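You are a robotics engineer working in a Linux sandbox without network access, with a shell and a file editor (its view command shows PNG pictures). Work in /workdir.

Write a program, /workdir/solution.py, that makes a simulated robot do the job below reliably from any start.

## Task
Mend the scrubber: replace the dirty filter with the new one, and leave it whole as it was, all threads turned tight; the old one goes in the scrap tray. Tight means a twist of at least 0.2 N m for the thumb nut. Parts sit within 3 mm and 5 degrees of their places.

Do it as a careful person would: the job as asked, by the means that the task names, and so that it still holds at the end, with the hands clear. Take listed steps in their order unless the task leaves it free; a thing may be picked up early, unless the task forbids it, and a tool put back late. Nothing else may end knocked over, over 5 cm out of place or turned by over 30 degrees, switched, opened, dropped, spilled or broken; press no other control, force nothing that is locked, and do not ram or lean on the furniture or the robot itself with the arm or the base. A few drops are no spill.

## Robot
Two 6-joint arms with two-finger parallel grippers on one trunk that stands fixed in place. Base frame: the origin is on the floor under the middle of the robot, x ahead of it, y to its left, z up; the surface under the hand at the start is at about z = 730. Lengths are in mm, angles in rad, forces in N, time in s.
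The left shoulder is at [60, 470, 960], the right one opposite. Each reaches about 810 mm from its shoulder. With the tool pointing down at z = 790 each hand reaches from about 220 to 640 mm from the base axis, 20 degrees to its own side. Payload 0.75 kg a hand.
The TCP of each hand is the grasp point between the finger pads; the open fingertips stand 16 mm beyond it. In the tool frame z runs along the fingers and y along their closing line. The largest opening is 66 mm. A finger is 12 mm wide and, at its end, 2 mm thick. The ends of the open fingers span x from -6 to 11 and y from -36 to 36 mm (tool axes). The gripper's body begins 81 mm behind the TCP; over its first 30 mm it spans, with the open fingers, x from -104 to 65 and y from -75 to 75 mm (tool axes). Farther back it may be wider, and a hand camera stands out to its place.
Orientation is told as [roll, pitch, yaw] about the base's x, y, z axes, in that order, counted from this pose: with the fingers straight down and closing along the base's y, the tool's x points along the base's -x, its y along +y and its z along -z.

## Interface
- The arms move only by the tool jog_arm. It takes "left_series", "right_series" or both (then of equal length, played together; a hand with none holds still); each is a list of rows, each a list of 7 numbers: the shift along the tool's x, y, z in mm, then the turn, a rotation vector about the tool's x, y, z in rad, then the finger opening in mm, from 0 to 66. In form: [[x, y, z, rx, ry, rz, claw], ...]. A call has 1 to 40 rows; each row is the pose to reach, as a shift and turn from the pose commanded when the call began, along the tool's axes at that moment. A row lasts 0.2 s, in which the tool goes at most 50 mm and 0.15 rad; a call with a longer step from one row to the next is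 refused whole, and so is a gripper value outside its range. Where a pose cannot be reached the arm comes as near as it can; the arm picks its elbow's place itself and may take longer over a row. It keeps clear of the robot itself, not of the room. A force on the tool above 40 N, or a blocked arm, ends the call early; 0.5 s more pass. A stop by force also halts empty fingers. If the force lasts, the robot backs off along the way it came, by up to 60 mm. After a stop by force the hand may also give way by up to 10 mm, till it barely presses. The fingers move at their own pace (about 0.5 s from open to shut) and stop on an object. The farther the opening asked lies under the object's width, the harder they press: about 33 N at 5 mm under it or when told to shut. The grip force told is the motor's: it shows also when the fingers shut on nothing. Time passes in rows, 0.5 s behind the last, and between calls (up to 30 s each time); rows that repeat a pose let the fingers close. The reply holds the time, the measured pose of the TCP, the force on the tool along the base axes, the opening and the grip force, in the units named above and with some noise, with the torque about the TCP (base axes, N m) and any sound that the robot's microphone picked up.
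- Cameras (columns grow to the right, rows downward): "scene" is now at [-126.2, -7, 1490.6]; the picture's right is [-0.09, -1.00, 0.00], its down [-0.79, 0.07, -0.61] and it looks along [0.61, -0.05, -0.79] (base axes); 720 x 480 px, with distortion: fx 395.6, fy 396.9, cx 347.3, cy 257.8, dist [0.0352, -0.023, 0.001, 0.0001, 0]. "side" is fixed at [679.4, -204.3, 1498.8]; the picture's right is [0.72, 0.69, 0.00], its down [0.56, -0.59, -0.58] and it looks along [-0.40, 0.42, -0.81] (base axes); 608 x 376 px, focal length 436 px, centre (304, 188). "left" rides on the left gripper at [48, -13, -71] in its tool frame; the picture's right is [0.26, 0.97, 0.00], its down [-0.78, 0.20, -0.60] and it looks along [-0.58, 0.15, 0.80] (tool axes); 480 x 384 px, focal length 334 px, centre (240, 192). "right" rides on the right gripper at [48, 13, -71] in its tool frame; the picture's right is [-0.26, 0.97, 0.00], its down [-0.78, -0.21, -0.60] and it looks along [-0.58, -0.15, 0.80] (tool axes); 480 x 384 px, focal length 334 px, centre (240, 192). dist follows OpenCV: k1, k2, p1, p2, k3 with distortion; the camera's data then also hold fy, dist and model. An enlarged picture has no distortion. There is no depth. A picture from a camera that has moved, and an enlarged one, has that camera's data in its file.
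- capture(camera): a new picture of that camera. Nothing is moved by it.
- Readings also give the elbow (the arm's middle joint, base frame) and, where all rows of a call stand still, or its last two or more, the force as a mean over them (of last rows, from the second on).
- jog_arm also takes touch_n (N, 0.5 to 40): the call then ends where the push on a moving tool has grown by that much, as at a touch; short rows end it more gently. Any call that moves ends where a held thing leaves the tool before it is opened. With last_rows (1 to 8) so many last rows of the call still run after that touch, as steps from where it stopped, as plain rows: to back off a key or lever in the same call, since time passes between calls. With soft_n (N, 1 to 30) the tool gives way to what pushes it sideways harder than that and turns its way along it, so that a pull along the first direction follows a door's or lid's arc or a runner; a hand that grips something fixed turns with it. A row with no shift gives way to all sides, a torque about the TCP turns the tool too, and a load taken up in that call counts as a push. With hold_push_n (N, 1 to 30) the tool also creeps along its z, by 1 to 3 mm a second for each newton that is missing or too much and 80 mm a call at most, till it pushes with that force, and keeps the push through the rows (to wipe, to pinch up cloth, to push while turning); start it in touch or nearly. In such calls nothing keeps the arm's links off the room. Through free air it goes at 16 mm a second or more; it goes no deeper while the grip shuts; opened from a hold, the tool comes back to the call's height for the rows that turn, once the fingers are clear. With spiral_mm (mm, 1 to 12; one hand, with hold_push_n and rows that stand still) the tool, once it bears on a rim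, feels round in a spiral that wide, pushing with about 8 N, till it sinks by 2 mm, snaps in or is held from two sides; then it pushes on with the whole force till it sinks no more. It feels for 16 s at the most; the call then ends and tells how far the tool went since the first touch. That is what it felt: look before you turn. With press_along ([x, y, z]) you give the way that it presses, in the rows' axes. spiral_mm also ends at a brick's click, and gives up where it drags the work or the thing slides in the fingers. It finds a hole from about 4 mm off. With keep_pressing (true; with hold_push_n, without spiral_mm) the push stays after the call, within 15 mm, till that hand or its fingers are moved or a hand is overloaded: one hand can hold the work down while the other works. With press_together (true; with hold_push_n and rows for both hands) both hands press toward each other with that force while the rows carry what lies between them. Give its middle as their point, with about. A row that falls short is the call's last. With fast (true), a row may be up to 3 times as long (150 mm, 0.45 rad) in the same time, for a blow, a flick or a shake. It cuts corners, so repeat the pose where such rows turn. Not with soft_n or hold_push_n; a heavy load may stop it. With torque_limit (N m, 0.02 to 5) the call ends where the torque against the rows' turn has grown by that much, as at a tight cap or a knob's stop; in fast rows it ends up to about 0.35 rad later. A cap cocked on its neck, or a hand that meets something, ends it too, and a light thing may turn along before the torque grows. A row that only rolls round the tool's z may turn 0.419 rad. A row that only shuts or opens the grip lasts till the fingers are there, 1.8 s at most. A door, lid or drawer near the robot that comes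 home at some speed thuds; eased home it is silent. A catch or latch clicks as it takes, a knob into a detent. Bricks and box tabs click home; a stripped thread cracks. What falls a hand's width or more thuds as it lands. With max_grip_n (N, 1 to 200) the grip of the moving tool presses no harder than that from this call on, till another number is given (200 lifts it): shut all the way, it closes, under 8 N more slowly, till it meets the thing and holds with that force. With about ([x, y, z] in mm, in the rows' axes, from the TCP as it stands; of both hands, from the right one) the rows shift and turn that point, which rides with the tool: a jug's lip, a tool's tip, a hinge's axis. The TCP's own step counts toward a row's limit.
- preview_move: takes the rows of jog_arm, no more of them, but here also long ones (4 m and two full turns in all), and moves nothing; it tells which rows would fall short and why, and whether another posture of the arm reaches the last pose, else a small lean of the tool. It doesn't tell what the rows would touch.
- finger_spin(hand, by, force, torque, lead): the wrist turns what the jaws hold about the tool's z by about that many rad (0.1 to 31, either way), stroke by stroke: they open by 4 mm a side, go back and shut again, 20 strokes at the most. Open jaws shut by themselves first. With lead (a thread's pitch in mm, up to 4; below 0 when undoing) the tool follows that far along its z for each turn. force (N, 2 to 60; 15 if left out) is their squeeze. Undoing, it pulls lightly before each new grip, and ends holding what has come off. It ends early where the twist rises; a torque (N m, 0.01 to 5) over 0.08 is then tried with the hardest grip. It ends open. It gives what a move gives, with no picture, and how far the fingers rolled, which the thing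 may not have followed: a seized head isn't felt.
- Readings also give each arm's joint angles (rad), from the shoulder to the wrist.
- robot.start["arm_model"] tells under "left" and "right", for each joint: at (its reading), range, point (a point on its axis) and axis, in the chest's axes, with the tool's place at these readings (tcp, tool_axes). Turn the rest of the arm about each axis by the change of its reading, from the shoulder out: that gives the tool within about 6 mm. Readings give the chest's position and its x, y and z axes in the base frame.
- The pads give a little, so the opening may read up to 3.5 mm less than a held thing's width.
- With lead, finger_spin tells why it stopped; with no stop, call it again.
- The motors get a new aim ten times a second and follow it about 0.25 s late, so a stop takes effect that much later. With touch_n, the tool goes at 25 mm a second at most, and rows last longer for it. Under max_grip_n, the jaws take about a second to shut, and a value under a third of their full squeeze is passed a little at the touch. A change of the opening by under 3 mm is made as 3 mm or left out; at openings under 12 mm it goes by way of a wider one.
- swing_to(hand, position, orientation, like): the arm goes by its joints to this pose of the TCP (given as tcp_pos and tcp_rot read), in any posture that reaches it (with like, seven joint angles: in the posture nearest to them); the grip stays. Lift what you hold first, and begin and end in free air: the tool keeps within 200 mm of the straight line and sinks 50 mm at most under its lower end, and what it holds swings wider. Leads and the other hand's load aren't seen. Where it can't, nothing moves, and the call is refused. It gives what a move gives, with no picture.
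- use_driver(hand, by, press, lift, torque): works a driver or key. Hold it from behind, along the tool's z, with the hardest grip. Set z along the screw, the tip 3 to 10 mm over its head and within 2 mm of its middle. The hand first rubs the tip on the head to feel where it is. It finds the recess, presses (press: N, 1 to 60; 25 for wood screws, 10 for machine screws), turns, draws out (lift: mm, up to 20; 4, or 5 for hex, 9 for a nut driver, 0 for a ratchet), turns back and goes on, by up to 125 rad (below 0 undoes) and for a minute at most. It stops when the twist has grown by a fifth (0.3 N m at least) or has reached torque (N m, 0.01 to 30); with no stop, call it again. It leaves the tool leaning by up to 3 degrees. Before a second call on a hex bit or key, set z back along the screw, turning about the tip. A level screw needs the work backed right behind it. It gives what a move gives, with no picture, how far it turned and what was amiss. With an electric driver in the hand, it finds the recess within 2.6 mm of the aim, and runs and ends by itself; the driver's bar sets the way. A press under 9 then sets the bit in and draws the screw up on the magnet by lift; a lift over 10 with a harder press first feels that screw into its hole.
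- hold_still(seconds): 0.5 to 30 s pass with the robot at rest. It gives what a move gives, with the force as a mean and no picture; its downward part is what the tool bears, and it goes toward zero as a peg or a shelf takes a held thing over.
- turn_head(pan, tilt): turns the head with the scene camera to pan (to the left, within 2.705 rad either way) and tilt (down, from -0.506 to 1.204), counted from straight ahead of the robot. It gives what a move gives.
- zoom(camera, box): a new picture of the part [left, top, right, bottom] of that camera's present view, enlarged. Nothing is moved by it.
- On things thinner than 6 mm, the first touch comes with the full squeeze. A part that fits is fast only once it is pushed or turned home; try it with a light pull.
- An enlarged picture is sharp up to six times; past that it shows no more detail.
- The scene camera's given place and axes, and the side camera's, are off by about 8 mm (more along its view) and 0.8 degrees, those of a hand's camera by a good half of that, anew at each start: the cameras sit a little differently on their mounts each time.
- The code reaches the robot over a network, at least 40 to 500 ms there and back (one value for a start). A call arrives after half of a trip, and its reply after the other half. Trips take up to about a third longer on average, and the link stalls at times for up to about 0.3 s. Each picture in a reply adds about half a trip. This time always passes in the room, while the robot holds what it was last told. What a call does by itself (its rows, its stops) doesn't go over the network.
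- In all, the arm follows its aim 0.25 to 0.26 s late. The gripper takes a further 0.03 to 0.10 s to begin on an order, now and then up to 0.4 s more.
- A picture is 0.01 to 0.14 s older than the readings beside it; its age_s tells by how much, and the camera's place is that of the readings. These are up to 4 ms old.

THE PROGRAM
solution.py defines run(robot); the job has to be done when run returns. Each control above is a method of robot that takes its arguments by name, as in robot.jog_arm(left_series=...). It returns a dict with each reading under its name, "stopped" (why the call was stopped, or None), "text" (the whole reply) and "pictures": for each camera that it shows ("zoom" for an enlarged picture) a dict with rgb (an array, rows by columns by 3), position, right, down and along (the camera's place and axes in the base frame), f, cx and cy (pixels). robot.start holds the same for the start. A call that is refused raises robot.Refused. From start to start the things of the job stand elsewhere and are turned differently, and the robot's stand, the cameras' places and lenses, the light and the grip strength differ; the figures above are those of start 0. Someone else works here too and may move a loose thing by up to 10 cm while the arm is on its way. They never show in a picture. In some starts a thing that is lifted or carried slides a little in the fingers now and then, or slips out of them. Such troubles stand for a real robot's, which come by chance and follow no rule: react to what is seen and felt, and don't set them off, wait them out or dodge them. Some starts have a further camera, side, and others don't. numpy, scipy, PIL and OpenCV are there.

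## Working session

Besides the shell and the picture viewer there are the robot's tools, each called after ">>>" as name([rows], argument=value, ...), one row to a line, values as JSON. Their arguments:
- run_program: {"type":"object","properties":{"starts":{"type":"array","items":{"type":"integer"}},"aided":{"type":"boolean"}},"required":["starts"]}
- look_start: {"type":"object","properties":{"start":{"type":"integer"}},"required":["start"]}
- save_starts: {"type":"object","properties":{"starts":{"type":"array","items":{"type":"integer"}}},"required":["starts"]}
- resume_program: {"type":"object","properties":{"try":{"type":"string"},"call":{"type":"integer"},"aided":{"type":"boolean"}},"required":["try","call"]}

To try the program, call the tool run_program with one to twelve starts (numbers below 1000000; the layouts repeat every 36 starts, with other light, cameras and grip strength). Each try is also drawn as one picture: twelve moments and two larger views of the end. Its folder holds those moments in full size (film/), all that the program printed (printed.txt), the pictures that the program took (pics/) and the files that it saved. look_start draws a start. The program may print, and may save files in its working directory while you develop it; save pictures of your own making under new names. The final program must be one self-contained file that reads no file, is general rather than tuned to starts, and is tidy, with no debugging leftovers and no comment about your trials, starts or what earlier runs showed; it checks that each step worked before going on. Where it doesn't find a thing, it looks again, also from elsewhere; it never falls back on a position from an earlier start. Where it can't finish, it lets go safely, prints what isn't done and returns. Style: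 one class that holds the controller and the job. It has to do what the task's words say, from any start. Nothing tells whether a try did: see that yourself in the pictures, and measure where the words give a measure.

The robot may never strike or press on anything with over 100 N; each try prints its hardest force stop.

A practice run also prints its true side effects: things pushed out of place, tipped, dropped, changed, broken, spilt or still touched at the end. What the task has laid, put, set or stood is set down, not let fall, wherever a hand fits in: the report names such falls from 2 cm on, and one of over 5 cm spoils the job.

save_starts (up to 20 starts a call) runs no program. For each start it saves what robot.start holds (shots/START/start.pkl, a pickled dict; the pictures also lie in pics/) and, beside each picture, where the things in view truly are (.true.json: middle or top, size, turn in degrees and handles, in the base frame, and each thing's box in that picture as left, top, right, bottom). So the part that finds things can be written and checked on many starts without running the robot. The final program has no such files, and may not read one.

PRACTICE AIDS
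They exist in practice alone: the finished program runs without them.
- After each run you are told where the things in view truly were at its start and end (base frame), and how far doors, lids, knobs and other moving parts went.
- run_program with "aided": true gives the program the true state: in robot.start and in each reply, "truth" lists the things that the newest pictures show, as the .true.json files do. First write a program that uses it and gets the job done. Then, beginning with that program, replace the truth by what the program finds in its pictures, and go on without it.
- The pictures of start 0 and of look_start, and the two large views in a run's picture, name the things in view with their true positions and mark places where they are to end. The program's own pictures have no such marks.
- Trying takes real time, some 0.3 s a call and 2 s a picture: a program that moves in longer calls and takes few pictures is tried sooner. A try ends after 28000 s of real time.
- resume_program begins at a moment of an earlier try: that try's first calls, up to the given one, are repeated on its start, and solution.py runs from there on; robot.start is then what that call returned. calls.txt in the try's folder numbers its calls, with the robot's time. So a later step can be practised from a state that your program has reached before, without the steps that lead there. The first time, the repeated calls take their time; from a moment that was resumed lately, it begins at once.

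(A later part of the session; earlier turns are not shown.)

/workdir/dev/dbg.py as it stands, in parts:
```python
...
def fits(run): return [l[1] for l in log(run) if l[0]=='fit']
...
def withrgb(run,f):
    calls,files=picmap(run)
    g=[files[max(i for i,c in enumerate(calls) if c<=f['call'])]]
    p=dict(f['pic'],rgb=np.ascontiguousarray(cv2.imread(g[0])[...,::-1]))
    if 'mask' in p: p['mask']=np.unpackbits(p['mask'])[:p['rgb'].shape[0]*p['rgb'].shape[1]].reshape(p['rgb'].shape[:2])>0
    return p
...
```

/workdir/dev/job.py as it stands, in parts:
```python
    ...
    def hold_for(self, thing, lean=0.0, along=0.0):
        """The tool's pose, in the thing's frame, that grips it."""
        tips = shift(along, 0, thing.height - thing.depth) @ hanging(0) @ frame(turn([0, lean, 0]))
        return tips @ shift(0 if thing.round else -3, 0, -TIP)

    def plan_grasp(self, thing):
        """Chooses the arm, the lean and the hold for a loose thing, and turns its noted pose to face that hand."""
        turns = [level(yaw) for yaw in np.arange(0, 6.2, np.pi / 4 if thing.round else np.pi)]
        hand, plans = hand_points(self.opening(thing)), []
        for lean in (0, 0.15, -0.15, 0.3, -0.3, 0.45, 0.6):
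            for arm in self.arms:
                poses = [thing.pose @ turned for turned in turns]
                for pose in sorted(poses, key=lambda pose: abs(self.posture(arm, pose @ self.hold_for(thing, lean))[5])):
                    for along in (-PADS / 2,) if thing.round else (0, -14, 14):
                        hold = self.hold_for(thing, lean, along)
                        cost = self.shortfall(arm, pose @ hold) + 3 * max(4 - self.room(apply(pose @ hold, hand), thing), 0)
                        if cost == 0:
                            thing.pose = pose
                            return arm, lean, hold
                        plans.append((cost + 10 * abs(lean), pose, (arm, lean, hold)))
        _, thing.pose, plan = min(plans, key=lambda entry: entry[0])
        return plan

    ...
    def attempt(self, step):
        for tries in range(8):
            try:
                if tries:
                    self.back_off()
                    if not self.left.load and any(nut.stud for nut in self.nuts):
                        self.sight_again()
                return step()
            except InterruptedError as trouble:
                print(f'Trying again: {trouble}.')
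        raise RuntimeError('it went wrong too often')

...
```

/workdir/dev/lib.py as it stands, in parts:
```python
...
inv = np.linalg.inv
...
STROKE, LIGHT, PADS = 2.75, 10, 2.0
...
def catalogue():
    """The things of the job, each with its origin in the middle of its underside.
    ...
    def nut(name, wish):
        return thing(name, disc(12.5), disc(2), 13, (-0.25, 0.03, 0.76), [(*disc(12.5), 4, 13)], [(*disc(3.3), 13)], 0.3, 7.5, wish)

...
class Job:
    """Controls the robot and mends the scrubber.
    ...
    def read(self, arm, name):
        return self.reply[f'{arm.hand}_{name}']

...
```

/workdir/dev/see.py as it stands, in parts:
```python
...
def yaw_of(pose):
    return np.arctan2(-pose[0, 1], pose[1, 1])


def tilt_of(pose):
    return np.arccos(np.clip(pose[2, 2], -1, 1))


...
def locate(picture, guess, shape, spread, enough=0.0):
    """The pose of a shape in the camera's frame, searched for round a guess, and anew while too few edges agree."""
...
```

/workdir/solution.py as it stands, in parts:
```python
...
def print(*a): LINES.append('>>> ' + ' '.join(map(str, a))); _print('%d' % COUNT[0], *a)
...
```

```bash
cd /workdir/dev && cat ctl.py devmain.py m.py mk.sh
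```

```text
JOINTS = [0, 1, 3, 4, 5, 6]
PLAY = np.array([2.5, 20, 5, 2.5, 4, 3]) * 1e-3
DEAD = np.array([0.6, 1.5, 2.0, 1.5, 1.5, 2.5]) * 1e-3
SHOULDER = np.eye(6)[1]
BEND = 0.36
TIP = 16.3


def finger_corners(gap, side, back):
    """The four corners of a finger's cross section, so far behind its tip (tool frame)."""
    inner, outer = gap / 2 + 0.092 * back, gap / 2 + 2.2 + 0.42 * back
    return np.array([(x, side * y, TIP - back) for x in (-1.64 - 0.343 * back, 8.08 + 0.206 * back) for y in (inner, outer)])


def hand_points(gap):
    """Points on the fingers and on the underside of the gripper's body (tool frame)."""
    body = grid(84, 75, 12).reshape(-1, 3) + (-20, 0, -81)
    body[body[:, 0] < -50, 2] -= 14
    return np.vstack([body] + [finger_corners(gap, side, back) for side in (-1, 1) for back in range(0, 81, 8)])


def finger_edges(gap):
    """The fingers' outline as their camera sees it, with the background on the left of each tangent."""
    rows = []
    for side in (-1, 1):
        tip = finger_corners(gap, side, 0)
        for a, b, n in ((finger_corners(gap, side, 32)[0], tip[0], 20), (tip[0], tip[2], 10), (tip[3], finger_corners(gap, side, 16)[3], 16)):
            rows += [[*(a + (b - a) * t), *(side * (b - a) / np.linalg.norm(b - a))] for t in np.linspace(0.12, 0.9, n)]
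    return np.array(rows)


def camera_mount(picture, told, gap):
    """How a hand's camera truly sits on its mount, found from the outline of the black fingers."""
    edges = finger_edges(gap)
    grey = np.sqrt(picture['rgb'].astype(np.float32).max(2))
    dark = dict(picture, rgb=np.repeat(np.clip(grey, 0, 10.5)[..., None] * 24, 3, 2))
    rng, best, spread = np.random.default_rng(0), np.zeros((1, 3)), np.array([4.5, 3.5, 5.0])
    for blur in (10, 7, 5, 3.5, 2.5, 1.5):
        soft = cv2.GaussianBlur(dark['rgb'][..., 0], (0, 0), blur / 1.5)
        offsets = best[rng.integers(len(best), size=2500)] + rng.normal(size=(2500, 3)) * (spread if blur == 10 else blur / 5)
        points = (edges[:, :3] - told[:3, 3] - offsets[:, None]) @ told[:3, :3]
        uv = pixels(picture, points)
        along = pixels(picture, points + 0.1 * edges[:, 3:] @ told[:3, :3]) - uv
        normal = along[..., ::-1] * (1, -1) / np.linalg.norm(along, axis=2, keepdims=True) * blur
        a, b = (cv2.remap(soft, (uv + k * normal).astype(np.float32), None, cv2.INTER_LINEAR, borderMode=cv2.BORDER_REPLICATE) for k in (-1, 1))
        best = offsets[np.argsort(-(b - a).mean(1))[:40]]
    guess = inv(frame(told[:3, :3], told[:3, 3] + best[0]))
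    return inv(refine(dark, guess, edges, guess, np.repeat([5, 0.006], 3), (4, 3, 2, 2)).pose)


class Job:
    """Controls the robot and mends the scrubber.

    A step that goes wrong raises InterruptedError and is taken up again; RuntimeError gives the job up.
    """

    def __init__(self, robot):
        self.robot, self.reply = robot, robot.start
        self.things = catalogue()
        self.scrubber, self.tray, self.old, self.new, self.cartridge, self.fan, *self.nuts = self.things
        self.layers = [self.old, self.cartridge, self.fan]
        self.nuts[0].stud, self.nuts[1].stud = -STUD, STUD
        # The state: for each arm the errors of six joints and of its camera's mount, then the scrubber's x, y, z and yaw.
        arm_doubts = [0.02, 0.04, 0.06, 0.06, 0.06, 0.08, 0.4, 0.4, 0.4, 0.005, 0.005, 0.005]
        self.state = np.r_[np.zeros(26), TABLE + 9, 0]
        self.doubt = np.diag(np.r_[arm_doubts, arm_doubts, 12, 12, 3, 0.03] ** 2)
        self.arms = self.left, self.right = self.arm_from_model('left', 1, 0), self.arm_from_model('right', -1, 12)
        self.scene, self.camera_shifts, self.stud_shift = None, {}, 0j

    # The arms

    def arm_from_model(self, hand, side, index):
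        model, chest = self.reply['arm_model'][hand], np.array(self.reply['chest position'])
        axes, at = np.array(model['axis'])[JOINTS], np.array(model['at'])[JOINTS]
        points = np.array(model['point'])[JOINTS] + chest
        upper, fore = points[2] - points[1], points[4] - points[2]
        told = np.array([[0.256 * side, -0.776, -0.577], [0.967, 0.2055 * side, 0.153 * side], [0, -0.597, 0.803]])
        told = frame(Rotation.from_matrix(told).as_matrix(), (48, -12.8 * side, -71))
        return SimpleNamespace(
            hand=hand, side=side, index=index, at=at, q=at.copy(), aim=at.copy(), gap=66.0, points=points,
            limits=np.array(model['range'])[JOINTS], axes=axes / np.linalg.norm(axes, axis=1)[:, None],
            home=frame(Rotation.from_matrix(np.array(model['tool_axes']).T).as_matrix(), model['tcp'] + chest),
            straight=at[2] - np.arccos(upper @ fore / np.linalg.norm(upper) / np.linalg.norm(fore)),
            load=None, held=None, opening=66.0, sighted=at.copy(), told_mount=told,
            mount=camera_mount(self.reply['pictures'][hand], told, self.reply[hand + '_finger_gap']))

    def call(self, name, **arguments):
        reply = getattr(self.robot, name)(**arguments)
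        if 'left_tcp_pos' in reply:
            self.reply = reply
            for arm in self.arms:
                turned = Rotation.from_euler('xyz', self.read(arm, 'tcp_rot')).as_matrix()
                arm.q = self.joints_for(arm, frame(turned, self.read(arm, 'tcp_pos')) @ hanging(0),
                                        np.array(self.read(arm, 'joint angles'))[JOINTS], 0.001)
        return reply

    def read(self, arm, name):
        return self.reply[f'{arm.hand}_{name}']

    def joints_for(self, arm, read, angles, doubt):
        """Joint angles made finer by the tool's pose that was read with them."""
        pose, slope = self.forward(arm, angles)
        weight = np.repeat([1 / 0.2, 1 / 0.001], 3)
        slope = slope * weight[:, None]
        return angles + np.linalg.solve(slope.T @ slope + np.eye(6) / doubt ** 2, slope.T @ (misfit(read, pose) * weight))

    def forward(self, arm, q):
        """The tool's pose at these joint angles, and its slope with each of them."""
        chain, lines = np.eye(4), []
        for point, axis, rotation in zip(arm.points, arm.axes, turn(arm.axes * (q - arm.at)[:, None])):
            lines.append((apply(chain, point), chain[:3, :3] @ axis))
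            chain = chain @ frame(rotation, point - rotation @ point)
        pose = chain @ arm.home
        points, axes = np.array(lines).transpose(1, 0, 2)
        return pose, np.c_[np.cross(axes, pose[:3, 3] - points), axes].T

    def bias(self, arm):
        return self.state[arm.index:arm.index + 6]

    def tool(self, arm, q=None):
        """Where the tool truly is at these joint readings."""
        return self.forward(arm, (arm.q if q is None else q) + self.bias(arm))[0]

    def deviation(self, arm, goal, q):
        """The way from the fingertips at these joint readings to those of the goal, and their slope with each joint."""
        pose, slope = self.forward(arm, q + self.bias(arm))
        slope[:3] += np.cross(slope[3:].T, TIP * pose[:3, 2]).T
        return misfit(goal @ shift(z=TIP), pose @ shift(z=TIP)), slope

    def inverse(self, arm, goal, q):
        """Joint readings near q for the goal; the elbow stays bent, and where the arm is too short the tool leans outward."""
        weight = np.repeat([1.0, 20.0], 3)
        low, high = arm.limits[:, 0] + 0.045, arm.limits[:, 1] - 0.045
        low[2], low[5], high[5] = arm.straight + BEND - self.bias(arm)[2] / 2, -9, 9
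        q = np.clip(q, low, high)
        for _ in range(40):
            off, slope = self.deviation(arm, goal, q)
            step = lsq_linear(np.r_[slope * weight[:, None], 0.3 * np.eye(6)], np.r_[off * weight, np.zeros(6)],
                              (np.maximum(low - q, -0.3), np.minimum(high - q, 0.3)), 'bvls').x
            q = q + step
            if abs(step).max() < 2e-5:
                break
        return q

    def posture(self, arm, goal):
        """Joint readings for a goal anywhere over the table."""
        way = goal[:2, 3] - arm.points[0, :2]
        first = arm.home[:2, 3] - arm.points[0, :2]
        swing = np.arctan2(way[1], way[0]) - np.arctan2(first[1], first[0])
        q = arm.at + np.r_[swing * arm.axes[0, 2], 0, 0, 0, 0, (yaw_of(goal) - yaw_of(arm.home) - swing) * arm.axes[5, 2]]
        q[5] = wrapped(q[5])
        q = self.inverse(arm, goal, q)
        q[5] = np.clip(wrapped(q[5]), *(arm.limits[5] * 0.98))
        return q

    def play_rows(self, arm, aims, **options):
        """Sends aims (poses from the present command), split where they are too far apart for a row."""
        poses = [np.eye(4)]
        for aim in aims:
            start, way = poses[-1], misfit(aim, poses[-1])
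            longest = 0.14 if way[:5] @ way[:5] > 1e-12 else 0.41
            count = int(max(np.linalg.norm(way[:3]) / 45, np.linalg.norm(way[3:]) / longest)) + 1
            poses += [nudged(start, way * (i + 1) / count) for i in range(count)]
        for i in range(0, len(poses) - 1, 40):
            part = [inv(poses[i]) @ pose for pose in poses[i + 1:i + 41]]
            rows = np.round([[*p[:3, 3], *turn_of(p[:3, :3]), arm.gap] for p in part], 4).tolist()
            stopped = self.call('jog_arm', **{arm.hand + '_series': rows}, **options)['stopped']
            if stopped:
                arm.aim = arm.q + SHOULDER * PLAY / 2
            if arm.load and self.read(arm, 'finger_gap') < arm.load.width - 9:
                thing = self.release(arm)
                thing.lost = True
                raise InterruptedError(f'the {thing.name} slipped out of the hand')
            if stopped and 'touch_n' not in options:
                raise InterruptedError(f'the {arm.hand} hand was stopped')
            if stopped:
                return False
        return True

    def drive(self, arm, path, pressing=False, **options):
        """Runs through joint readings; each joint is led by the play of its friction so that it keeps to them."""
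        before, mark, lead, aims = arm.q, arm.q, arm.aim - arm.q, []
        origin = inv(self.forward(arm, arm.aim)[0])
        for q in path:
            moved = abs(q - mark) > DEAD
            lead, mark = np.where(moved, np.sign(q - mark) * PLAY, lead), np.where(moved, q, mark)
            aims.append(origin @ self.forward(arm, q + lead)[0])
        if not self.play_rows(arm, aims + aims[-1:], **options):
            return False
        arm.aim = path[-1] + lead
        if not pressing:
            slid = np.sign(lead) * (arm.q - before) > 0.003
            arm.aim = arm.q + np.clip(np.where(slid, lead, arm.aim - arm.q), -PLAY, PLAY)
        return True

    def move(self, arm, *goals, pace=22.0, **options):
        """Takes the tool along straight lines through the goals, at so many mm a row."""
        path = [arm.q]
        for goal in goals:
            first, last = path[-1], self.posture(arm, goal)
            start, end = self.tool(arm, first)[:3, 3], self.tool(arm, last)[:3, 3]
            count = int(max(np.linalg.norm(end - start) / pace, abs(last - first).max() / 0.12)) + 1
            for t in np.arange(1, count + 1) / count:
                q = first + t * (last - first)
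                path.append(self.inverse(arm, frame(self.tool(arm, q)[:3, :3], start + t * (end - start)), q))
            path.append(last)
        return self.drive(arm, path[1:-1], **options)

    def bear(self, arm, share):
        """Leads the shoulder downward by this share of its play (over 1, the hand presses), and eases the other joints."""
        aim = arm.q + np.where(SHOULDER, share * PLAY, np.clip(arm.aim - arm.q, -PLAY, PLAY))
        if abs(aim - arm.aim).max() > 0.004:
            self.play_rows(arm, [inv(self.forward(arm, arm.aim)[0]) @ self.forward(arm, aim)[0]])
            arm.aim = aim

    def downward(self, arm, q):
        """The turn of the shoulder that lowers the tool by a mm."""
        return SHOULDER / -self.forward(arm, q)[1][2, 1]

    def lift(self, arm, z):
        """Raises the tool to at least about this height, by the shoulder alone."""
        for _ in range(3):
            if (way := z - self.tool(arm)[2, 3]) > 2:
                self.drive(arm, [arm.q - self.downward(arm, arm.q) * way * share for share in (0.5, 1)])

    def lower(self, arm, goal):
        """Goes down toward a goal that may lie a little beyond a touch: the soft arm then presses with a few newtons."""
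        self.move(arm, goal, pace=3, pressing=True, touch_n=25)

    def dab(self, arm, goal, depth, yaw):
        """Presses down through the goal by the shoulder alone, which keeps best to its way."""
        q = self.posture(arm, goal)
        down = self.downward(arm, q)
        self.settle(arm, self.tool(arm, q - 8 * down), 2, 3, 0.03, 0.02)
        self.bear(arm, 0.3)
        above = max((q - arm.q)[1] / down[1], 0)
        self.settle(arm, self.tool(arm, q - above * down), 0.45, 6, yaw, 0.025)
        self.drive(arm, [arm.q + down * way for way in np.linspace(1, above + depth, 8)], pressing=True)

    def travel(self, arm, goal):
        """Goes to the goal over the top of all that stands on the way."""
        tool, (x, y, z) = self.tool(arm), self.state[24:27]
        if np.linalg.norm(goal[:2, 3] - tool[:2, 3]) < 40 and abs(self.posture(arm, goal)[5] - arm.q[5]) < 0.3:
            return self.move(arm, goal, pace=14)
        passes = np.linalg.norm(np.linspace(tool[:2, 3], goal[:2, 3]) - (x, y), axis=1).min() < 130
        safe = z + (138 if passes else 80)
        up, over = ([shift(z=safe - pose[2, 3]) @ pose] if pose[2, 3] < safe - 4 else [] for pose in (tool, goal))
        return self.move(arm, *up, *over, goal)

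    def rest(self, arm):
        """Takes the hand aside, out of the way of the other hand and of the cameras."""
        goal = hanging(0, arm.points[0] + (240, -110 * arm.side, 0))
        goal[2, 3] = TABLE + 270
        if np.linalg.norm(goal[:3, 3] - self.tool(arm)[:3, 3]) > 50:
            self.travel(arm, goal)

    def shortfall(self, arm, goal):
        """By about how many mm the goal is out of the arm's reach."""
        off = misfit(goal, self.tool(arm, self.posture(arm, goal)))
        return max(np.linalg.norm(off[:3]) + 250 * np.linalg.norm(off[3:]) - 4, 0)

    def settle(self, arm, goal, across=0.8, height=1.5, yaw=0.008, lean=0.025):
        """Brings the tool to the goal, at the last without the elbow; tells whether it got there.

        Every move scatters, and the more so the straighter the arm is.
        """
        q = self.posture(arm, goal)
        goal, bend, gain, pushed = self.tool(arm, q), q[2] - arm.straight, 0.85, 0.0
        across, height = max(across, 0.5 / bend), max(height, 1.25 / bend)
        for _ in range(12):
            off, slope = self.deviation(arm, goal, arm.q)
            before, lift = arm.q, abs(off[2]) > height
            if np.linalg.norm(off[:3]) > 18 or np.hypot(*off[3:5]) > lean or abs(off[5]) > 0.1:
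                self.move(arm, goal, pace=8)
            elif np.hypot(*off[:2]) > across or lift or abs(off[5]) > yaw:
                weight = np.array([3, 3, 3 * lift, 60, 60, 200])
                slope = slope * weight[:, None] * [1, lift, 0, 1, 1, 1]
                step = gain * np.linalg.solve(slope.T @ slope + np.eye(6) * 400, slope.T @ (off * weight))
                self.drive(arm, [arm.q + step / 2, arm.q + step])
                gain = max(0.85 * gain, 0.5)
            else:
                return True
            pushed = pushed - off[2] if off[2] < -height and arm.q[1] < before[1] + 0.003 else 0
            if pushed > 25:
                arm.aim = arm.aim + 0.7 * pushed * self.downward(arm, arm.q)
                self.bear(arm, 0)
                break
        return False

    def grip(self, arm, gap, force=200):
        arm.gap = gap
        self.play_rows(arm, [np.eye(4)], max_grip_n=force)
        return self.read(arm, 'finger_gap')

    def release(self, arm):
        """Notes that the hand's load is loose from now on, where the hand had it."""
        thing, arm.load = arm.load, None
        thing.pose = self.tool(arm) @ arm.held
        return thing

    def roll(self, arm, to):
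        """Turns the last joint alone to this reading."""
        by = to - arm.q[5]
        count = int(abs(by) / 0.4) + 1
        self.play_rows(arm, [level(-by * (i + 1) / count) for i in range(count)])
        arm.aim[5] = arm.q[5]


import pickle, os, time, traceback
np.set_printoptions(precision=1, suppress=True, linewidth=200)
NAMES = {'air scrubber base': 'base', 'scrap tray': 'tray', 'scrubber fan': 'fan', 'carbon cartridge': 'cart', 'dirty filter': 'old', 'filter': 'new', 'thumb nut': 'nut'}
LOG, TRUTH, COUNT, LASTFIT, SHOWN, LINES = [], {}, [0], [None], {}, []
_locate, _print = locate, print
def print(*a): LINES.append('>>> ' + ' '.join(map(str, a))); _print('%d' % COUNT[0], *a)
def locate(picture, guess, shape, spread, *a):
    fit = _locate(picture, guess, shape, spread, *a)
    LASTFIT[0] = fit; fit.off = misfit(inv(guess) @ fit.pose, np.eye(4)) * [1, 1, 1, 57.3, 57.3, 57.3]; fit.id = len([1 for l in LOG if l[0] == 'fit'])
    LOG.append(('fit', dict(fit=vars(fit), guess=guess, shape=shape, spread=spread, call=COUNT[0], pic={k: (np.packbits(v) if k == 'mask' else v) for k, v in picture.items() if k not in ('soft', 'field', 'rgb')}), {}))
    return fit
def fs():
    f = LASTFIT[0]; return '#%d %.2f %s' % (f.id, f.share, f.off)
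def ps(p): return '%s y%.0f t%.1f' % (p[:3, 3], np.degrees(yaw_of(p)), np.degrees(tilt_of(p)))
D = [1, 1, 1, 57.3, 57.3, 57.3]
class Dev(Job):
    depth = 0
    def say(self, *a): LINES.append(' '.join(map(str, ('%d t%.0f' % (COUNT[0], self.reply['time']), *a))))
    def call(self, name, **arguments):
        reply = super().call(name, **arguments); COUNT[0] += 1
        LOG.append((name, arguments, {k: v for k, v in reply.items() if k != 'pictures'}))
        if reply.get('stopped'): self.say('STOP', reply['stopped'].replace('stopped in ', '').replace('the force on the tool changed by as much as was asked', 'touch').split('; the commanded')[0][:150])
        for w in ('thud', 'crack', 'click'):
            if w in reply.get('text', ''): self.say('SOUND', w)
        if reply.get('truth'): self.truths(reply['truth'])
        if self.reply['time'] > CAP: raise SystemError('cap')
        return reply
    def truths(self, truth):
        out = []
        for n, short in NAMES.items():
            now = [(*map(int, t['centre']), int(t['yaw']), int(t['tilt'])) for t in truth if t['name'] == n]
            new = [v for v in now if not any(abs(np.subtract(v, w)).max() <= 1 for w in SHOWN.get(n, []))]
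            if new: out.append('%s %s' % (short, ' '.join(','.join(map(str, v)) for v in new))); SHOWN[n] = now if len(now) > 1 or short != 'nut' else (SHOWN.get(n, []) + now)[-2:]
        if out: self.say('   TRUE', '; '.join(out))
    def sight(self, arm, *a, **k):
        r = super().sight(arm, *a, **k)
        self.say('sight', arm.hand, r, fs(), 's%.0f' % self.surprise, self.state[24:27], '%.1f' % np.degrees(self.state[27]), np.round(self.bias(arm) * 1e3).astype(int), (inv(self.on_stack()) @ self.load_pose(arm))[:3, 3] if arm.load else ''); return r
    def look(self, arm, thing, *a, **k):
        r = super().look(arm, thing, *a, **k); self.say('look', arm.hand, thing.name, r, fs(), ps(thing.pose)); return r
    def check_hold(self, arm, *a, **k):
        r = super().check_hold(arm, *a, **k); off = self.hold_for(arm.load) @ arm.held
        self.say('hold', arm.load.name, r, fs(), misfit(off, np.eye(4)) * D); return r
    def nut_rise(self, nut):
        r = super().nut_rise(nut); self.say('rise', r if r is None else round(r, 2), 'exp %.2f' % nut.rise, fs()); return r
    def spots(self, picture, thing, *a):
        r = super().spots(picture, thing, *a); self.say('spots', thing.name, '; '.join('%.2f %s' % (s.merit, ps(s.pose)) for s in r)); return r
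    def plan_grasp(self, thing):
        r = super().plan_grasp(thing); self.say('plan', thing.name, r[0].hand, r[1], r[2][:3, 3], ps(thing.pose)); return r
    def free_place(self, arm, *a):
        r = super().free_place(arm, *a); self.say('place', arm.load.name, ps(r)); return r
    def settle(self, arm, goal, *a, **k):
        n = COUNT[0]; self.depth += 1
        try: r = super().settle(arm, goal, *a, **k)
        finally: self.depth -= 1
        if COUNT[0] > n: self.say('settle', COUNT[0] - n, r, misfit(goal, self.tool(arm)) * D)
        return r
    def move(self, arm, *goals, **k):
        r = super().move(arm, *goals, **k)
        if not self.depth and k.get('pace', 22) < 7: self.say('move', 'press' * k.get('pressing', 0), self.tool(arm)[:3, 3], misfit(goals[-1], self.tool(arm)) * D, self.read(arm, 'wrist_force'))
        return r
    def lift(self, arm, z):
        n = COUNT[0]; super().lift(arm, z); self.say('lift', COUNT[0] - n, '%.1f' % (self.tool(arm)[2, 3] - z))
    def wrench(self, nut):
        r = super().wrench(nut); self.say('wrench %.3f' % r); return r
    def dab(self, arm, goal, *a):
        super().dab(arm, goal, *a); self.say('dab', misfit(goal, self.tool(arm)) * D, self.read(arm, 'wrist_force'), 'h %.1f' % self.height_on_studs(arm))
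    def play_rows(self, arm, aims, **k):
        r = super().play_rows(arm, aims, **k)
        if all(abs(a[:3, 3]).max() < 1e-9 for a in aims) and arm.gap < 20: self.say('roll', 'J7 %.3f' % arm.q[5], 'gap', self.read(arm, 'finger_gap'), self.read(arm, 'grasp_force'), 'F', self.read(arm, 'wrist_force'), 'M', self.read(arm, 'moment')[2], self.tool(arm)[:3, 3])
        return r
    def steps(self):
        out = []
        for i, (name, step) in list(enumerate(super().steps()))[FIRST:LAST + 1]:
            def wrapped_step(i=i, name=name, step=step):
                self.say('=====', i, name)
                pickle.dump((COUNT[0], {k: v for k, v in vars(self).items() if k != 'robot'}), open('ck_%d_%d.pkl' % (i, COUNT[0]), 'wb'))
                return step()
            out.append((name, wrapped_step))
        return out
def run(robot):
    if RESUME:
        j = Dev.__new__(Dev); COUNT[0], d = pickle.load(open(RESUME, 'rb')); vars(j).update(d); j.robot = robot
    else:
        j = Dev(robot); j.truths(robot.start.get('truth', []))
    try: j.run()
    except Exception: print(traceback.format_exc())
    finally:
        print('t', j.reply['time'], 'cpu %.0f' % time.process_time())
        pickle.dump(LOG, open('log.pkl', 'wb')); open('trace.txt', 'w').write('\n'.join(LINES) + '\n')
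RESUME, FIRST, LAST, CAP = None, 0, 11, 1750
#!/bin/bash
cd /workdir/dev; cat see.py cat.py ctl.py eye.py job.py > lib.py; cat lib.py devmain.py $1 > ../solution.py; python -c "import ast;ast.parse(open('../solution.py').read())"
```

```bash
cd /workdir/dev && cat eye.py
```

```text
    # The eyes

    def mount(self, arm, state=None):
        return nudged(arm.mount, (self.state if state is None else state)[arm.index + 6:arm.index + 12])

    def eye(self, arm, q, state):
        return self.forward(arm, q + state[arm.index:arm.index + 6])[0] @ self.mount(arm, state)

    def masked(self, picture, *clouds):
        """A copy of the picture without the parts that these clouds of points (camera's frame) cover."""
        mask = np.zeros(picture['rgb'].shape[:2], np.uint8)
        for cloud in clouds:
            cv2.fillConvexPoly(mask, cv2.convexHull(pixels(picture, cloud).astype(np.int32)), 1)
        mask = cv2.dilate(mask, np.ones((7, 7), np.uint8)) > 0
        return {**picture, 'mask': mask | picture.get('mask', False), 'field': None}

    def snap(self, arm):
        """A picture of a hand's camera, with the joint readings at it and the fingers masked."""
        picture = dict(self.call('capture', camera=arm.hand)['pictures'][arm.hand])
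        picture['q'] = self.joints_for(arm, camera_of(picture) @ inv(arm.told_mount), arm.q, 0.002)
        picture['eye'] = self.eye(arm, picture['q'], self.state)
        fingers = [np.vstack([finger_corners(self.read(arm, 'finger_gap'), side, back) for back in (0, 60)]) for side in (-1, 1)]
        return self.masked(picture, *(apply(inv(arm.mount), finger) for finger in fingers))

    def overview(self, camera, plane, half_sides):
        """An enlarged picture of a level area, from the scene camera or the side camera."""
        whole = self.scene if camera == 'scene' else self.robot.start['pictures'][camera]
        corners = np.array([(x * half_sides[0], y * half_sides[1], z) for x in (-1, 1) for y in (-1, 1) for z in (0, 60)])
        uv = np.clip(pixels(whole, apply(inv(camera_of(whole)) @ plane, corners)), 0, whole['rgb'].shape[1::-1])
        box = [int(edge) for edge in (*uv.min(0), *uv.max(0))]
        picture = dict(self.call('zoom', camera=camera, box=box)['pictures']['zoom'])
        picture['eye'] = shift(*self.camera_shifts.get(camera, ())) @ camera_of(picture)
        return picture

    def view(self, arm, pose, height, swing=0.0):
        """Brings a hand's camera to look at a place, from the side of the arm's shoulder but for the swing."""
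        self.rest(self.right if arm is self.left else self.left)
        way = pose[:2, 3] - arm.points[0, :2]
        yaw, back = np.arctan2(way[1], way[0]) + swing, max(30, np.linalg.norm(way) - 560)
        self.travel(arm, hanging(yaw, (*pose[:2, 3] - back * np.array([np.cos(yaw), np.sin(yaw)]), self.state[26] + height)))

    def shape_of(self, thing):
        if thing is not self.scrubber:
            return thing.shape
        solids, marks, z = list(thing.shape['solids']), thing.shape['marks'], self.stack_top([])
        for layer in self.layers:
            solids += [(*solid[:4], solid[4] + z, solid[5] + z) for solid in layer.shape['solids']]
            marks, z = [(*layer.window, layer.height + z)], z + layer.height
        for nut in self.nuts:
            if nut.stud:
                solids += [(nut.stud, *solid[1:4], solid[4] + z + nut.rise, solid[5] + z + nut.rise) for solid in nut.shape['solids']]
                marks = marks + [(nut.stud, *mark[1:4], mark[4] + z + nut.rise) for mark in nut.shape['marks']]
        solids += [(*disc(3, x), z, STUD_TOP - 1) for x in (-STUD, STUD) if x not in [nut.stud for nut in self.nuts]]
        return dict(solids=solids, marks=marks)

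    def stack_top(self, layers):
        return self.scrubber.shape['solids'][-1][5] + sum(layer.height for layer in layers)

    def on_stack(self, x=0.0, z=0.0):
        return self.scrubber.pose @ shift(x, 0, self.stack_top(self.layers) + z)

    def note_scrubber(self, state):
        self.state, self.scrubber.pose = state, level(state[27], state[24:27])

    def sight(self, arm, picture=None):
        """Finds the scrubber as it should be, and learns its place and the arm's errors; tells whether it was there."""
        picture = picture or self.snap(arm)
        if arm.load:
            picture = self.masked(picture, apply(inv(self.mount(arm)) @ arm.held, skin(arm.load)))
        drift, stretched = np.zeros(len(self.state)), abs(arm.q - arm.sighted)[1:3].max()
        drift[arm.index:arm.index + 6], drift[24:] = 0.0006 + 0.01 * stretched * np.array([0, 1, 1, 0, 0.5, 0]), (0.5, 0.5, 0, 0.005)
        arm.sighted = arm.q
        self.doubt += np.diag(drift ** 2)

        def expected(state):
            return inv(self.eye(arm, picture['q'], state)) @ level(state[27], state[24:27])

        def slopes(state):
            pose = expected(state)
            return np.array([misfit(expected(state + 1e-4 * unit), pose) for unit in np.eye(len(state))]).T / 1e-4

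        guess, slope = expected(self.state), slopes(self.state)
        axes = np.kron(np.eye(2), guess[:3, :3])
        spread = np.sqrt(np.diag(axes.T @ slope @ self.doubt @ slope.T @ axes)) + np.repeat([1.5, 0.008], 3)
        if spread[:2].max() > 15 and self.fan in self.layers:
            guess[:3, 3] = coloured_spots(picture, guess, (130, 130), self.scrubber, 1)[0][1][:3, 3]
            spread = np.minimum(spread, (8, 8, 14, 1, 1, 1))
        fit = locate(picture, guess, self.shape_of(self.scrubber), spread, self.scrubber.share + 0.15)
        noise = 4 * inv(fit.firmness + np.eye(6) * 1e-3) + np.diag(np.repeat([0.3, 0.003], 3) ** 2)
        state = self.state
        for _ in range(3):
            slope = slopes(state)
            error, weight = misfit(fit.pose, expected(state)) + slope @ (state - self.state), inv(slope @ self.doubt @ slope.T + noise)
            gain = self.doubt @ slope.T @ weight
            state = self.state + gain @ error
        self.surprise = error @ weight @ error
        if fit.share < self.scrubber.share or self.surprise > 50:
            return False
        self.doubt -= gain @ slope @ self.doubt
        self.note_scrubber(state)
        return True

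    def sight_again(self):
        """Looks at the scrubber from other sides, ready to find it shifted or off its seat; tells whether it is as it should be."""
        arm = self.left
        for swing in (0, 1.2, -1.2) * 2:
            self.view(arm, self.scrubber.pose, 150, swing)
            picture = self.snap(arm)
            fit = locate(picture, inv(picture['eye']) @ self.scrubber.pose, self.shape_of(self.scrubber), (5, 5, 3, 0.06, 0.03, 0.08), 0.72)
            pose = picture['eye'] @ fit.pose
            if fit.share > 0.55 and (tilt_of(pose) > 0.035 or pose[2, 3] > self.state[26] + 4):
                self.reseat(pose)
            elif self.sight(arm, picture):
                return True
            else:
                self.doubt[24:, 24:] += np.diag([3, 3, 0, 0.03]) ** 2
        return False

    def look(self, arm, thing, spread, picture=None):
        """Finds a loose thing near its noted pose with a hand's camera; tells whether it was there."""
        picture = picture or self.snap(arm)
        if thing is self.tray and self.old.pose is not None:
            picture = self.masked(picture, apply(inv(picture['eye']) @ self.old.pose, skin(self.old)))
        guess, spread = inv(picture['eye']) @ thing.pose, (*spread[:5], 0.001 if thing.round else spread[5])
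        fit = locate(picture, guess, thing.shape, spread, thing.share + 0.1)
        thing.lost = fit.share < thing.share or np.square(misfit(inv(guess) @ fit.pose, np.eye(4)) / spread)[:5].sum() > 22
        if not thing.lost:
            pose = picture['eye'] @ fit.pose
            thing.pose = level(yaw_of(pose), pose[:3, 3]) if tilt_of(pose) < 0.04 else pose
            if thing.round and abs(pose[2, 3] - self.state[26]) < 5 and not self.in_tray(pose, 0):
                thing.pose = at_height(thing, thing.pose, picture['eye'], (pose[2, 3] + 2 * self.state[26]) / 3)
        return not thing.lost

    def check_hold(self, arm, picture=None, depth_doubt=3):
        """Measures how the hand holds its load; tells whether the load could be made out."""
        picture, thing = picture or self.snap(arm), arm.load
        for slack in (1, 3):
            spread = np.array((2, 1, depth_doubt, 0.02, 0.06, 0.001) if thing.round else (4, 1.2, depth_doubt, 0.03, 0.06, 0.03))
            fit = locate(picture, inv(self.mount(arm)) @ arm.held, thing.shape, spread * (slack, 1, slack, 1, slack, 1))
            if fit.share > thing.share:
                arm.held = self.mount(arm) @ fit.pose
                return True
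        self.grip(arm, 0)
        return False

    def nut_rise(self, nut):
        """How far the nut on its stud is seen to stand over the fan, or None."""
        picture = self.snap(self.left)
        self.sight(self.left, picture)
        seat = inv(picture['eye']) @ self.on_stack(nut.stud)
        fit = locate(picture, seat @ shift(z=nut.rise), nut.shape, (0.8, 0.8, 2.5, 0.01, 0.01, 0.001))
        return (inv(seat) @ fit.pose)[2, 3] if fit.share > nut.share else None

    def spots(self, picture, thing, plane, half_sides):
        """Poses on a level area where the picture seems to show the thing, the likeliest first."""
        eye, found = picture['eye'], []
        for other in self.things:
            if other not in (thing, self.tray) and other.pose is not None and not other.lost and thing is not self.scrubber:
                for *rim, low, top in self.shape_of(other)['solids']:
                    cloud = apply(other.pose, np.vstack([ring(*rim, z, 8.0)[:, :3] for z in (low, top)]))
                    if cloud[:, 2].max() > plane[2, 3] + 6:
                        picture = self.masked(picture, apply(inv(eye), cloud))
        for score, pose in coloured_spots(picture, inv(eye) @ plane, half_sides, thing):
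            if score > 0.12:
                fit = locate(picture, pose, self.shape_of(thing), (4, 4, 1, 0.005, 0.005, 0.001 if thing.round else 0.08))
                found.append(SimpleNamespace(pose=level(yaw_of(eye @ fit.pose), (eye @ fit.pose)[:3, 3]), merit=score * fit.share))
        for spot in found:
            if thing.pose is not None and np.cos(yaw_of(spot.pose) - yaw_of(thing.pose)) < 0:
                spot.pose = spot.pose @ level(np.pi)
        return sorted(found, key=lambda spot: -spot.merit)

    def find_scrubber(self):
        """Finds the scrubber on the table, and learns the errors of both arms by it."""
        area, doubt = (shift(430, 40, self.state[26]), (250, 400)), self.doubt.copy()
        for camera, pan in (('scene', 0.05), ('side', 0.05), ('scene', 0.45), ('scene', -0.35)):
            if camera not in self.robot.start['pictures']:
                continue
            self.call('turn_head', pan=pan, tilt=0.95)
            self.scene = self.call('capture', camera='scene')['pictures']['scene']
            for spot in self.spots(self.overview(camera, *area), self.scrubber, *area):
                if spot.merit < 0.13:
                    continue
                self.doubt = doubt.copy()
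                self.note_scrubber(np.r_[np.zeros(24), spot.pose[:2, 3], area[0][2, 3], wrapped(yaw_of(spot.pose) + np.pi / 2, np.pi) - np.pi / 2])
                if self.survey(self.left, (1.8, 190), (0.3, 150), (-1.3, 140)) >= 2:
                    if self.survey(self.right, (0.4, 200), (-0.3, 170)) < 2:
                        self.survey(self.right, (1.0, 170), (0, 220))
                    return
                self.rest(self.left)
        raise RuntimeError('the scrubber was not found')

    def tune_cameras(self):
        """Learns by the scrubber how far off the fixed cameras are."""
        for camera, picture in self.overviews():
            for spot in self.spots(picture, self.scrubber, *self.board())[:1]:
                if np.linalg.norm(off := (self.scrubber.pose - spot.pose)[:3, 3]) < 45:
                    self.camera_shifts[camera] = off

    def survey(self, arm, *views):
        """Sights the scrubber from several sides and heights; tells how often it was seen."""
        seen = 0
        for swing, height in views:
            self.view(arm, self.scrubber.pose, height, swing)
            seen += self.sight(arm)
        return seen

    def board(self):
        """The middle and the half sides of the part of the board that lies before the leaflet."""
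        return self.scrubber.pose @ shift(y=-45), (240, 190)

    def glance(self, *things):
        """Notes where the scene camera now sees these things; those that it does not see keep their places."""
        picture = self.overview('scene', *self.board())
        for thing in things:
            spots = self.spots(picture, thing, *self.board())
            if spots and spots[0].merit > 0.17:
                thing.pose, thing.lost = spots[0].pose, False

    def overviews(self):
        """The fixed cameras and their pictures of the board, with the hands out of the way."""
        for arm in self.arms:
            self.rest(arm)
        for camera in ('scene', 'side'):
            if camera in self.robot.start['pictures']:
                yield camera, self.overview(camera, *self.board())

    def outlooks(self):
        """Pictures of the board, from the fixed cameras first and then from the hands."""
        yield from [picture for _, picture in self.overviews()]
        for x, y in ((0, 0), (-130, 40), (-130, -110), (0, -120), (130, -110), (130, 40)):
            place = self.scrubber.pose @ shift(x, y)
            self.view(self.nearest_arm(place), place, 180)
            yield self.snap(self.nearest_arm(place))

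    def nearest_arm(self, pose):
        left, right = (np.linalg.norm(pose[:2, 3] - arm.points[0, :2]) for arm in self.arms)
        return self.left if left < max(right, 620) else self.right

    def search_stack(self, thing):
        """Looks for a lost thing on the studs and on top of the stack; tells whether it was there."""
        arm, tips = self.left, STUD_TOP - self.stack_top(self.layers)
        self.view(arm, self.scrubber.pose, 160)
        if thing.round:
            poses = [self.on_stack(x, THREAD) for x in (-STUD, STUD) if x not in [nut.stud for nut in self.nuts]]
            poses += [spot.pose for spot in self.spots(self.snap(arm), thing, self.on_stack(), (50, 32))[:2]]
        else:
            poses = [self.on_stack(z=z) for z in (0, tips)]
        for spread in (NEAR, ASKEW):
            for pose in poses:
                thing.pose = pose
                if self.confirm(arm, thing, spread, 160):
                    x, y, z = (inv(self.on_stack()) @ thing.pose)[:3, 3]
                    if z < -3:
                        thing.lost = True
                        continue
                    if thing.round and np.hypot(abs(x) - STUD, y) < 4 and z < THREAD + 1.5:
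                        thing.pose, thing.stud, thing.rise = None, int(np.sign(x)) * STUD, THREAD if z > THREAD - 1.5 else max(z - 1, 0)
                    elif not thing.round and np.hypot(x, y) < 4 and z < 4:
                        thing.pose = None
                        self.layers.append(thing)
                    return True
        return False

    def confirm(self, arm, thing, spread, height):
        """Whether a thing is seen near its noted pose from two sides, and in its own colour."""
        self.view(arm, thing.pose, height)
        if self.look(arm, thing, spread):
            self.view(arm, thing.pose, height, 1.0)
            picture = self.snap(arm)
            if self.look(arm, thing, NEAR, picture) and thing is not self.tray:
                points, tones, seen = tones_on(picture, inv(picture['eye']) @ thing.pose @ shift(z=thing.height), (130, 130))
                face = seen & (beyond(points, *thing.face) < -1.5) & (beyond(points, *thing.window) > 2)
                thing.lost = not face.any() or abs(np.median(tones[face, 2]) - thing.tone[2]) > 0.35
        return not thing.lost

    def search(self, thing):
        """Finds a thing that is not where it was noted."""
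        last = thing.pose
        if last is not None and last[2, 3] > self.state[26] + 20 and np.linalg.norm(last[:2, 3] - self.state[24:26]) < 90:
            if self.search_stack(thing):
                return
        for picture in self.outlooks():
            for spot in self.spots(picture, thing, *self.board())[:2]:
                for spread in (FAR, ASKEW):
                    thing.pose = spot.pose
                    if self.confirm(self.nearest_arm(spot.pose), thing, spread, 110):
                        return
        raise RuntimeError(f'the {thing.name} was not found')
```

```bash
cd /workdir/dev && cat ed.py && python - <<'E'
import re
s=open('job.py').read()
s=s.replace("for along in (-PADS / 2,) if","for along in (PADS / 2,) if")
s=s.replace("if not self.left.load and any(nut.stud for nut in self.nuts):","if self.scrubber.pose is not None and not self.left.load and any(nut.stud for nut in self.nuts):")
open('job.py','w').write(s)
E
./mk.sh m.py && python - <<'E'
import sys; sys.path.insert(0,'/workdir/dev')
import lib, numpy as np
th=lib.catalogue()
print(np.round(lib.inv(lib.Job.hold_for(None,th[-1],0,1.4))[:3,3],2))
import ast, builtins
src=open('/workdir/solution.py').read()
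t=ast.parse(src)
defined=set(dir(builtins))
for n in ast.walk(t):
    if isinstance(n,(ast.FunctionDef,ast.ClassDef)): defined.add(n.name)
    if isinstance(n,ast.arg): defined.add(n.arg)
    if isinstance(n,ast.Name) and isinstance(n.ctx,ast.Store): defined.add(n.id)
    if isinstance(n,ast.alias): defined.add((n.asname or n.name).split('.')[0])
    if isinstance(n,ast.ExceptHandler) and n.name: defined.add(n.name)
print({n.id for n in ast.walk(t) if isinstance(n,ast.Name) and n.id not in defined})
meth={n.name for n in ast.walk(t) if isinstance(n,ast.FunctionDef)}
attrs={n.attr for n in ast.walk(t) if isinstance(n,ast.Attribute) and isinstance(n.value,ast.Name) and n.value.id=='self' and isinstance(n.ctx,ast.Store)}
print({n.attr for n in ast.walk(t) if isinstance(n,ast.Attribute) and isinstance(n.value,ast.Name) and n.value.id=='self'}-meth-attrs)
E
ls; ls ../runs | tail -20; cat dbg.py
```

```text
def sub(f,a,b,n=1):
    s=open(f).read(); assert s.count(a)==n,(f,a,s.count(a)); open(f,'w').write(s.replace(a,b))
def between(f,a,b,new):
    s=open(f).read(); i=s.index(a); j=s.index(b,i) if b else len(s); open(f,'w').write(s[:i]+new+s[j:])
[ 1.4  0.  21.8]
set()
set()
an1.py
an2.py
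an3.py
an4.py
an5.py
an6.py
an7.py
base.py
c2.py
c3.py
cat.py
col.py
ctl.py
dbg.py
devmain.py
e1.py
e10.py
e2.py
e3.py
e4.py
e5.py
e6.py
e7.py
e8.py
e9.py
ecc.py
ed.py
eye.py
fing.py
job.py
kin.py
lib.py
m.py
mk.sh
old
raw.py
see.py
st.py
t1.py
t2.py
t3.py
t4.py
t5.py
t6.py
t7.py
t8.py
tr.sh
tw.py
v1
v2
v3
v4
v5
vis.py
014_start72
014_start75
014_start79
015_start100
016_start100
017_start100
018_start100
019_start100
019_start112
019_start72
019_start75
019_start79
020_start100
020_start112
020_start72
020_start75
020_start79
020_start81
020_start85
020_start90
from lib import *
import pickle,glob
np.set_printoptions(precision=2,suppress=True,linewidth=200)
def draw(p,pose,edges,good=None,sc=1,im=None,gam=0.7):
    if im is None: im=cv2.resize(np.uint8(255*(p['rgb'][...,::-1]/255.)**gam),None,fx=sc,fy=sc,interpolation=cv2.INTER_CUBIC)
    for i,q in enumerate(pixels(p,apply(pose,edges[:,:3]))):
        if abs(q).max()<5000: cv2.circle(im,tuple(int(v) for v in np.round((q+.5)*sc-.5)),1,(0,255,0) if good is None or len(good)!=len(edges) or good[i]>.5 else (255,0,255),-1)
    return im
def rectify(p,pose,z=0,s=8,a=56,b=36,gam=0.7):
    X,Y=np.meshgrid(np.arange(-a,a,1/s),np.arange(b,-b,-1/s))
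    u=pixels(p,apply(pose,np.stack([X,Y,z+0*X],-1))).astype(np.float32)
    return np.uint8(255*(cv2.remap(np.ascontiguousarray(p['rgb'][...,::-1]),u,None,cv2.INTER_CUBIC)/255.)**gam)
def sheet(ims,cols=4,name='/tmp/a.png',size=None):
    size=size or ims[0].shape[1::-1]
    ims=[cv2.resize(i,size,interpolation=cv2.INTER_AREA) for i in ims]; ims+=[ims[0]*0]*(-len(ims)%cols)
    cv2.imwrite(name,np.vstack([np.hstack(ims[r:r+cols]) for r in range(0,len(ims),cols)]))
def log(run): return pickle.load(open(glob.glob('/workdir/runs/%s*/log.pkl'%run)[0],'rb'))
def fits(run): return [l[1] for l in log(run) if l[0]=='fit']
def show(run,ids,cols=3,sc=1.3,name='/tmp/a.png'):
    F=fits(run); ims=[]
    for i in ids:
        f=F[i]; im=draw(withrgb(run,f),f['fit']['pose'],f['fit']['edges'],f['fit']['good'],sc); cv2.putText(im,'#%d %.2f'%(i,f['fit']['share']),(5,20),0,.7,(0,255,255),2); ims.append(im)
    sheet(ims,cols,name)
import functools,os
@functools.lru_cache(None)
def picmap(run):
    d=glob.glob('/workdir/runs/%s*'%run)[0]
    files=sorted([g for g in glob.glob(d+'/pics/*.png') if not os.path.basename(g).startswith('000')],key=lambda g:int(os.path.basename(g).split('_')[0]))
    L=[l for l in log(run) if l[0]!='fit']
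    first=min([l[1]['call'] for l in log(run) if l[0]=='fit' ][:1])
    calls=[i+1 for i,l in enumerate(L) if l[0] in('capture','zoom')]
    off=first-[c for c in calls][0] if first>20 else 0
    return [c+off for c in calls],files[-len(calls):]
def withrgb(run,f):
    calls,files=picmap(run)
    g=[files[max(i for i,c in enumerate(calls) if c<=f['call'])]]
    p=dict(f['pic'],rgb=np.ascontiguousarray(cv2.imread(g[0])[...,::-1]))
    if 'mask' in p: p['mask']=np.unpackbits(p['mask'])[:p['rgb'].shape[0]*p['rgb'].shape[1]].reshape(p['rgb'].shape[:2])>0
    return p
def crop(run,ids,sc=4,half=75,cols=3,name='/tmp/a.png'):
    F=fits(run); ims=[]
    for i in ids:
        f=F[i]; p=withrgb(run,f); im=draw(p,f['fit']['pose'],f['fit']['edges'],f['fit']['good'],sc)
        c=(pixels(p,apply(f['fit']['pose'],[0,0,8]))*sc).astype(int); h=half*sc
        im=cv2.copyMakeBorder(im,h,h,h,h,0)[c[1]:c[1]+2*h,c[0]:c[0]+2*h].copy()
        cv2.putText(im,'#%d %.2f'%(i,f['fit']['share']),(5,20),0,.7,(0,255,255),2); ims.append(im)
    sheet(ims,cols,name)
if __name__=='__main__':
    import sys; ids=[int(a) for a in sys.argv[2:]]; show(sys.argv[1],ids,3 if len(ids)>4 else 2,1.2 if len(ids)>4 else 1.6)
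```

```bash
cd /workdir/dev && cat > t9.py <<'E'
from dbg import *
import sys
for run,ids in (('020_start85',range(155,170)),('020_start75',None),('020_start100',None)):
    F=fits(run)
    if ids is None: ids=[i for i,f in enumerate(F) if len(f['shape']['solids'])>2 and 'q' in f['pic'] and np.linalg.norm(f['guess'][:3,3])>215][3:12]
    for i in ids:
        if i>=len(F): break
        f=F[i]
        if len(f['shape']['solids'])<3 or 'q' not in f['pic']: continue
        p=withrgb(run,f)
        fit=locate(p,f['guess'],f['shape'],(5,5,3,0.06,0.03,0.08),0.72)
        pose=p['eye']@fit.pose; g=p['eye']@f['guess']
        print(run,i,'d%.0f'%np.linalg.norm(f['guess'][:3,3]),'%.2f (%.2f)'%(fit.share,f['fit']['share']),(pose-g)[:3,3],'tilt %.3f'%tilt_of(pose),'yaw %.3f'%(yaw_of(pose)-yaw_of(g)))
E
python t9.py
```

```text
020_start85 155 d195 0.62 (0.63) [ 0.26 -0.14 -0.16] tilt 0.005 yaw -0.003
020_start85 157 d191 0.61 (0.60) [-0.24  0.3  -0.07] tilt 0.002 yaw 0.005
020_start85 159 d221 0.62 (0.45) [1.42 0.02 3.06] tilt 0.086 yaw 0.010
020_start85 160 d195 0.58 (0.46) [1.57 0.27 3.19] tilt 0.088 yaw 0.012
020_start85 161 d239 0.67 (0.66) [ 1.54 -0.09  2.95] tilt 0.090 yaw 0.020
020_start85 162 d240 0.67 (0.67) [ 1.83 -0.46  2.37] tilt 0.091 yaw 0.022
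020_start85 163 d238 0.70 (0.65) [ 1.59 -0.01  3.01] tilt 0.091 yaw 0.020
020_start75 7 d288 0.67 (0.67) [ 5.96 -0.02 -3.17] tilt 0.058 yaw 0.039
020_start75 8 d272 0.74 (0.74) [-0.89 -0.83 -1.57] tilt 0.009 yaw -0.002
020_start75 165 d231 0.62 (0.62) [-4.35  7.1   2.3 ] tilt 0.016 yaw 0.131
020_start75 166 d231 0.63 (0.63) [-4.53  7.36  1.06] tilt 0.018 yaw 0.139
020_start75 173 d232 0.61 (0.61) [-3.93  5.53 -0.67] tilt 0.013 yaw 0.031
020_start75 174 d230 0.62 (0.61) [-3.72  6.12 -1.65] tilt 0.014 yaw 0.040
020_start75 181 d230 0.59 (0.49) [-5.56  5.76 -2.17] tilt 0.076 yaw 0.164
020_start75 182 d228 0.61 (0.57) [-5.13  6.05 -3.53] tilt 0.071 yaw 0.163
020_start100 7 d309 0.79 (0.79) [ 2.59  0.36 -5.51] tilt 0.030 yaw -0.023
020_start100 8 d299 0.82 (0.82) [-1.36  0.05 -0.45] tilt 0.003 yaw -0.000
020_start100 44 d224 0.80 (0.80) [-0.06  0.1  -0.21] tilt 0.002 yaw 0.000
020_start100 62 d217 0.72 (0.73) [ 0.46 -0.28  0.34] tilt 0.004 yaw -0.004
020_start100 77 d216 0.73 (0.73) [-1.09 -0.03  0.66] tilt 0.011 yaw 0.002
020_start100 150 d223 0.73 (0.76) [-3.36  0.98  0.39] tilt 0.049 yaw -0.007
020_start100 181 d224 0.71 (0.70) [0.6  0.66 4.07] tilt 0.080 yaw 0.024
020_start100 183 d240 0.71 (0.66) [0.46 0.8  4.48] tilt 0.088 yaw 0.029
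020_start100 184 d243 0.70 (0.69) [0.31 0.48 3.28] tilt 0.082 yaw 0.030
```

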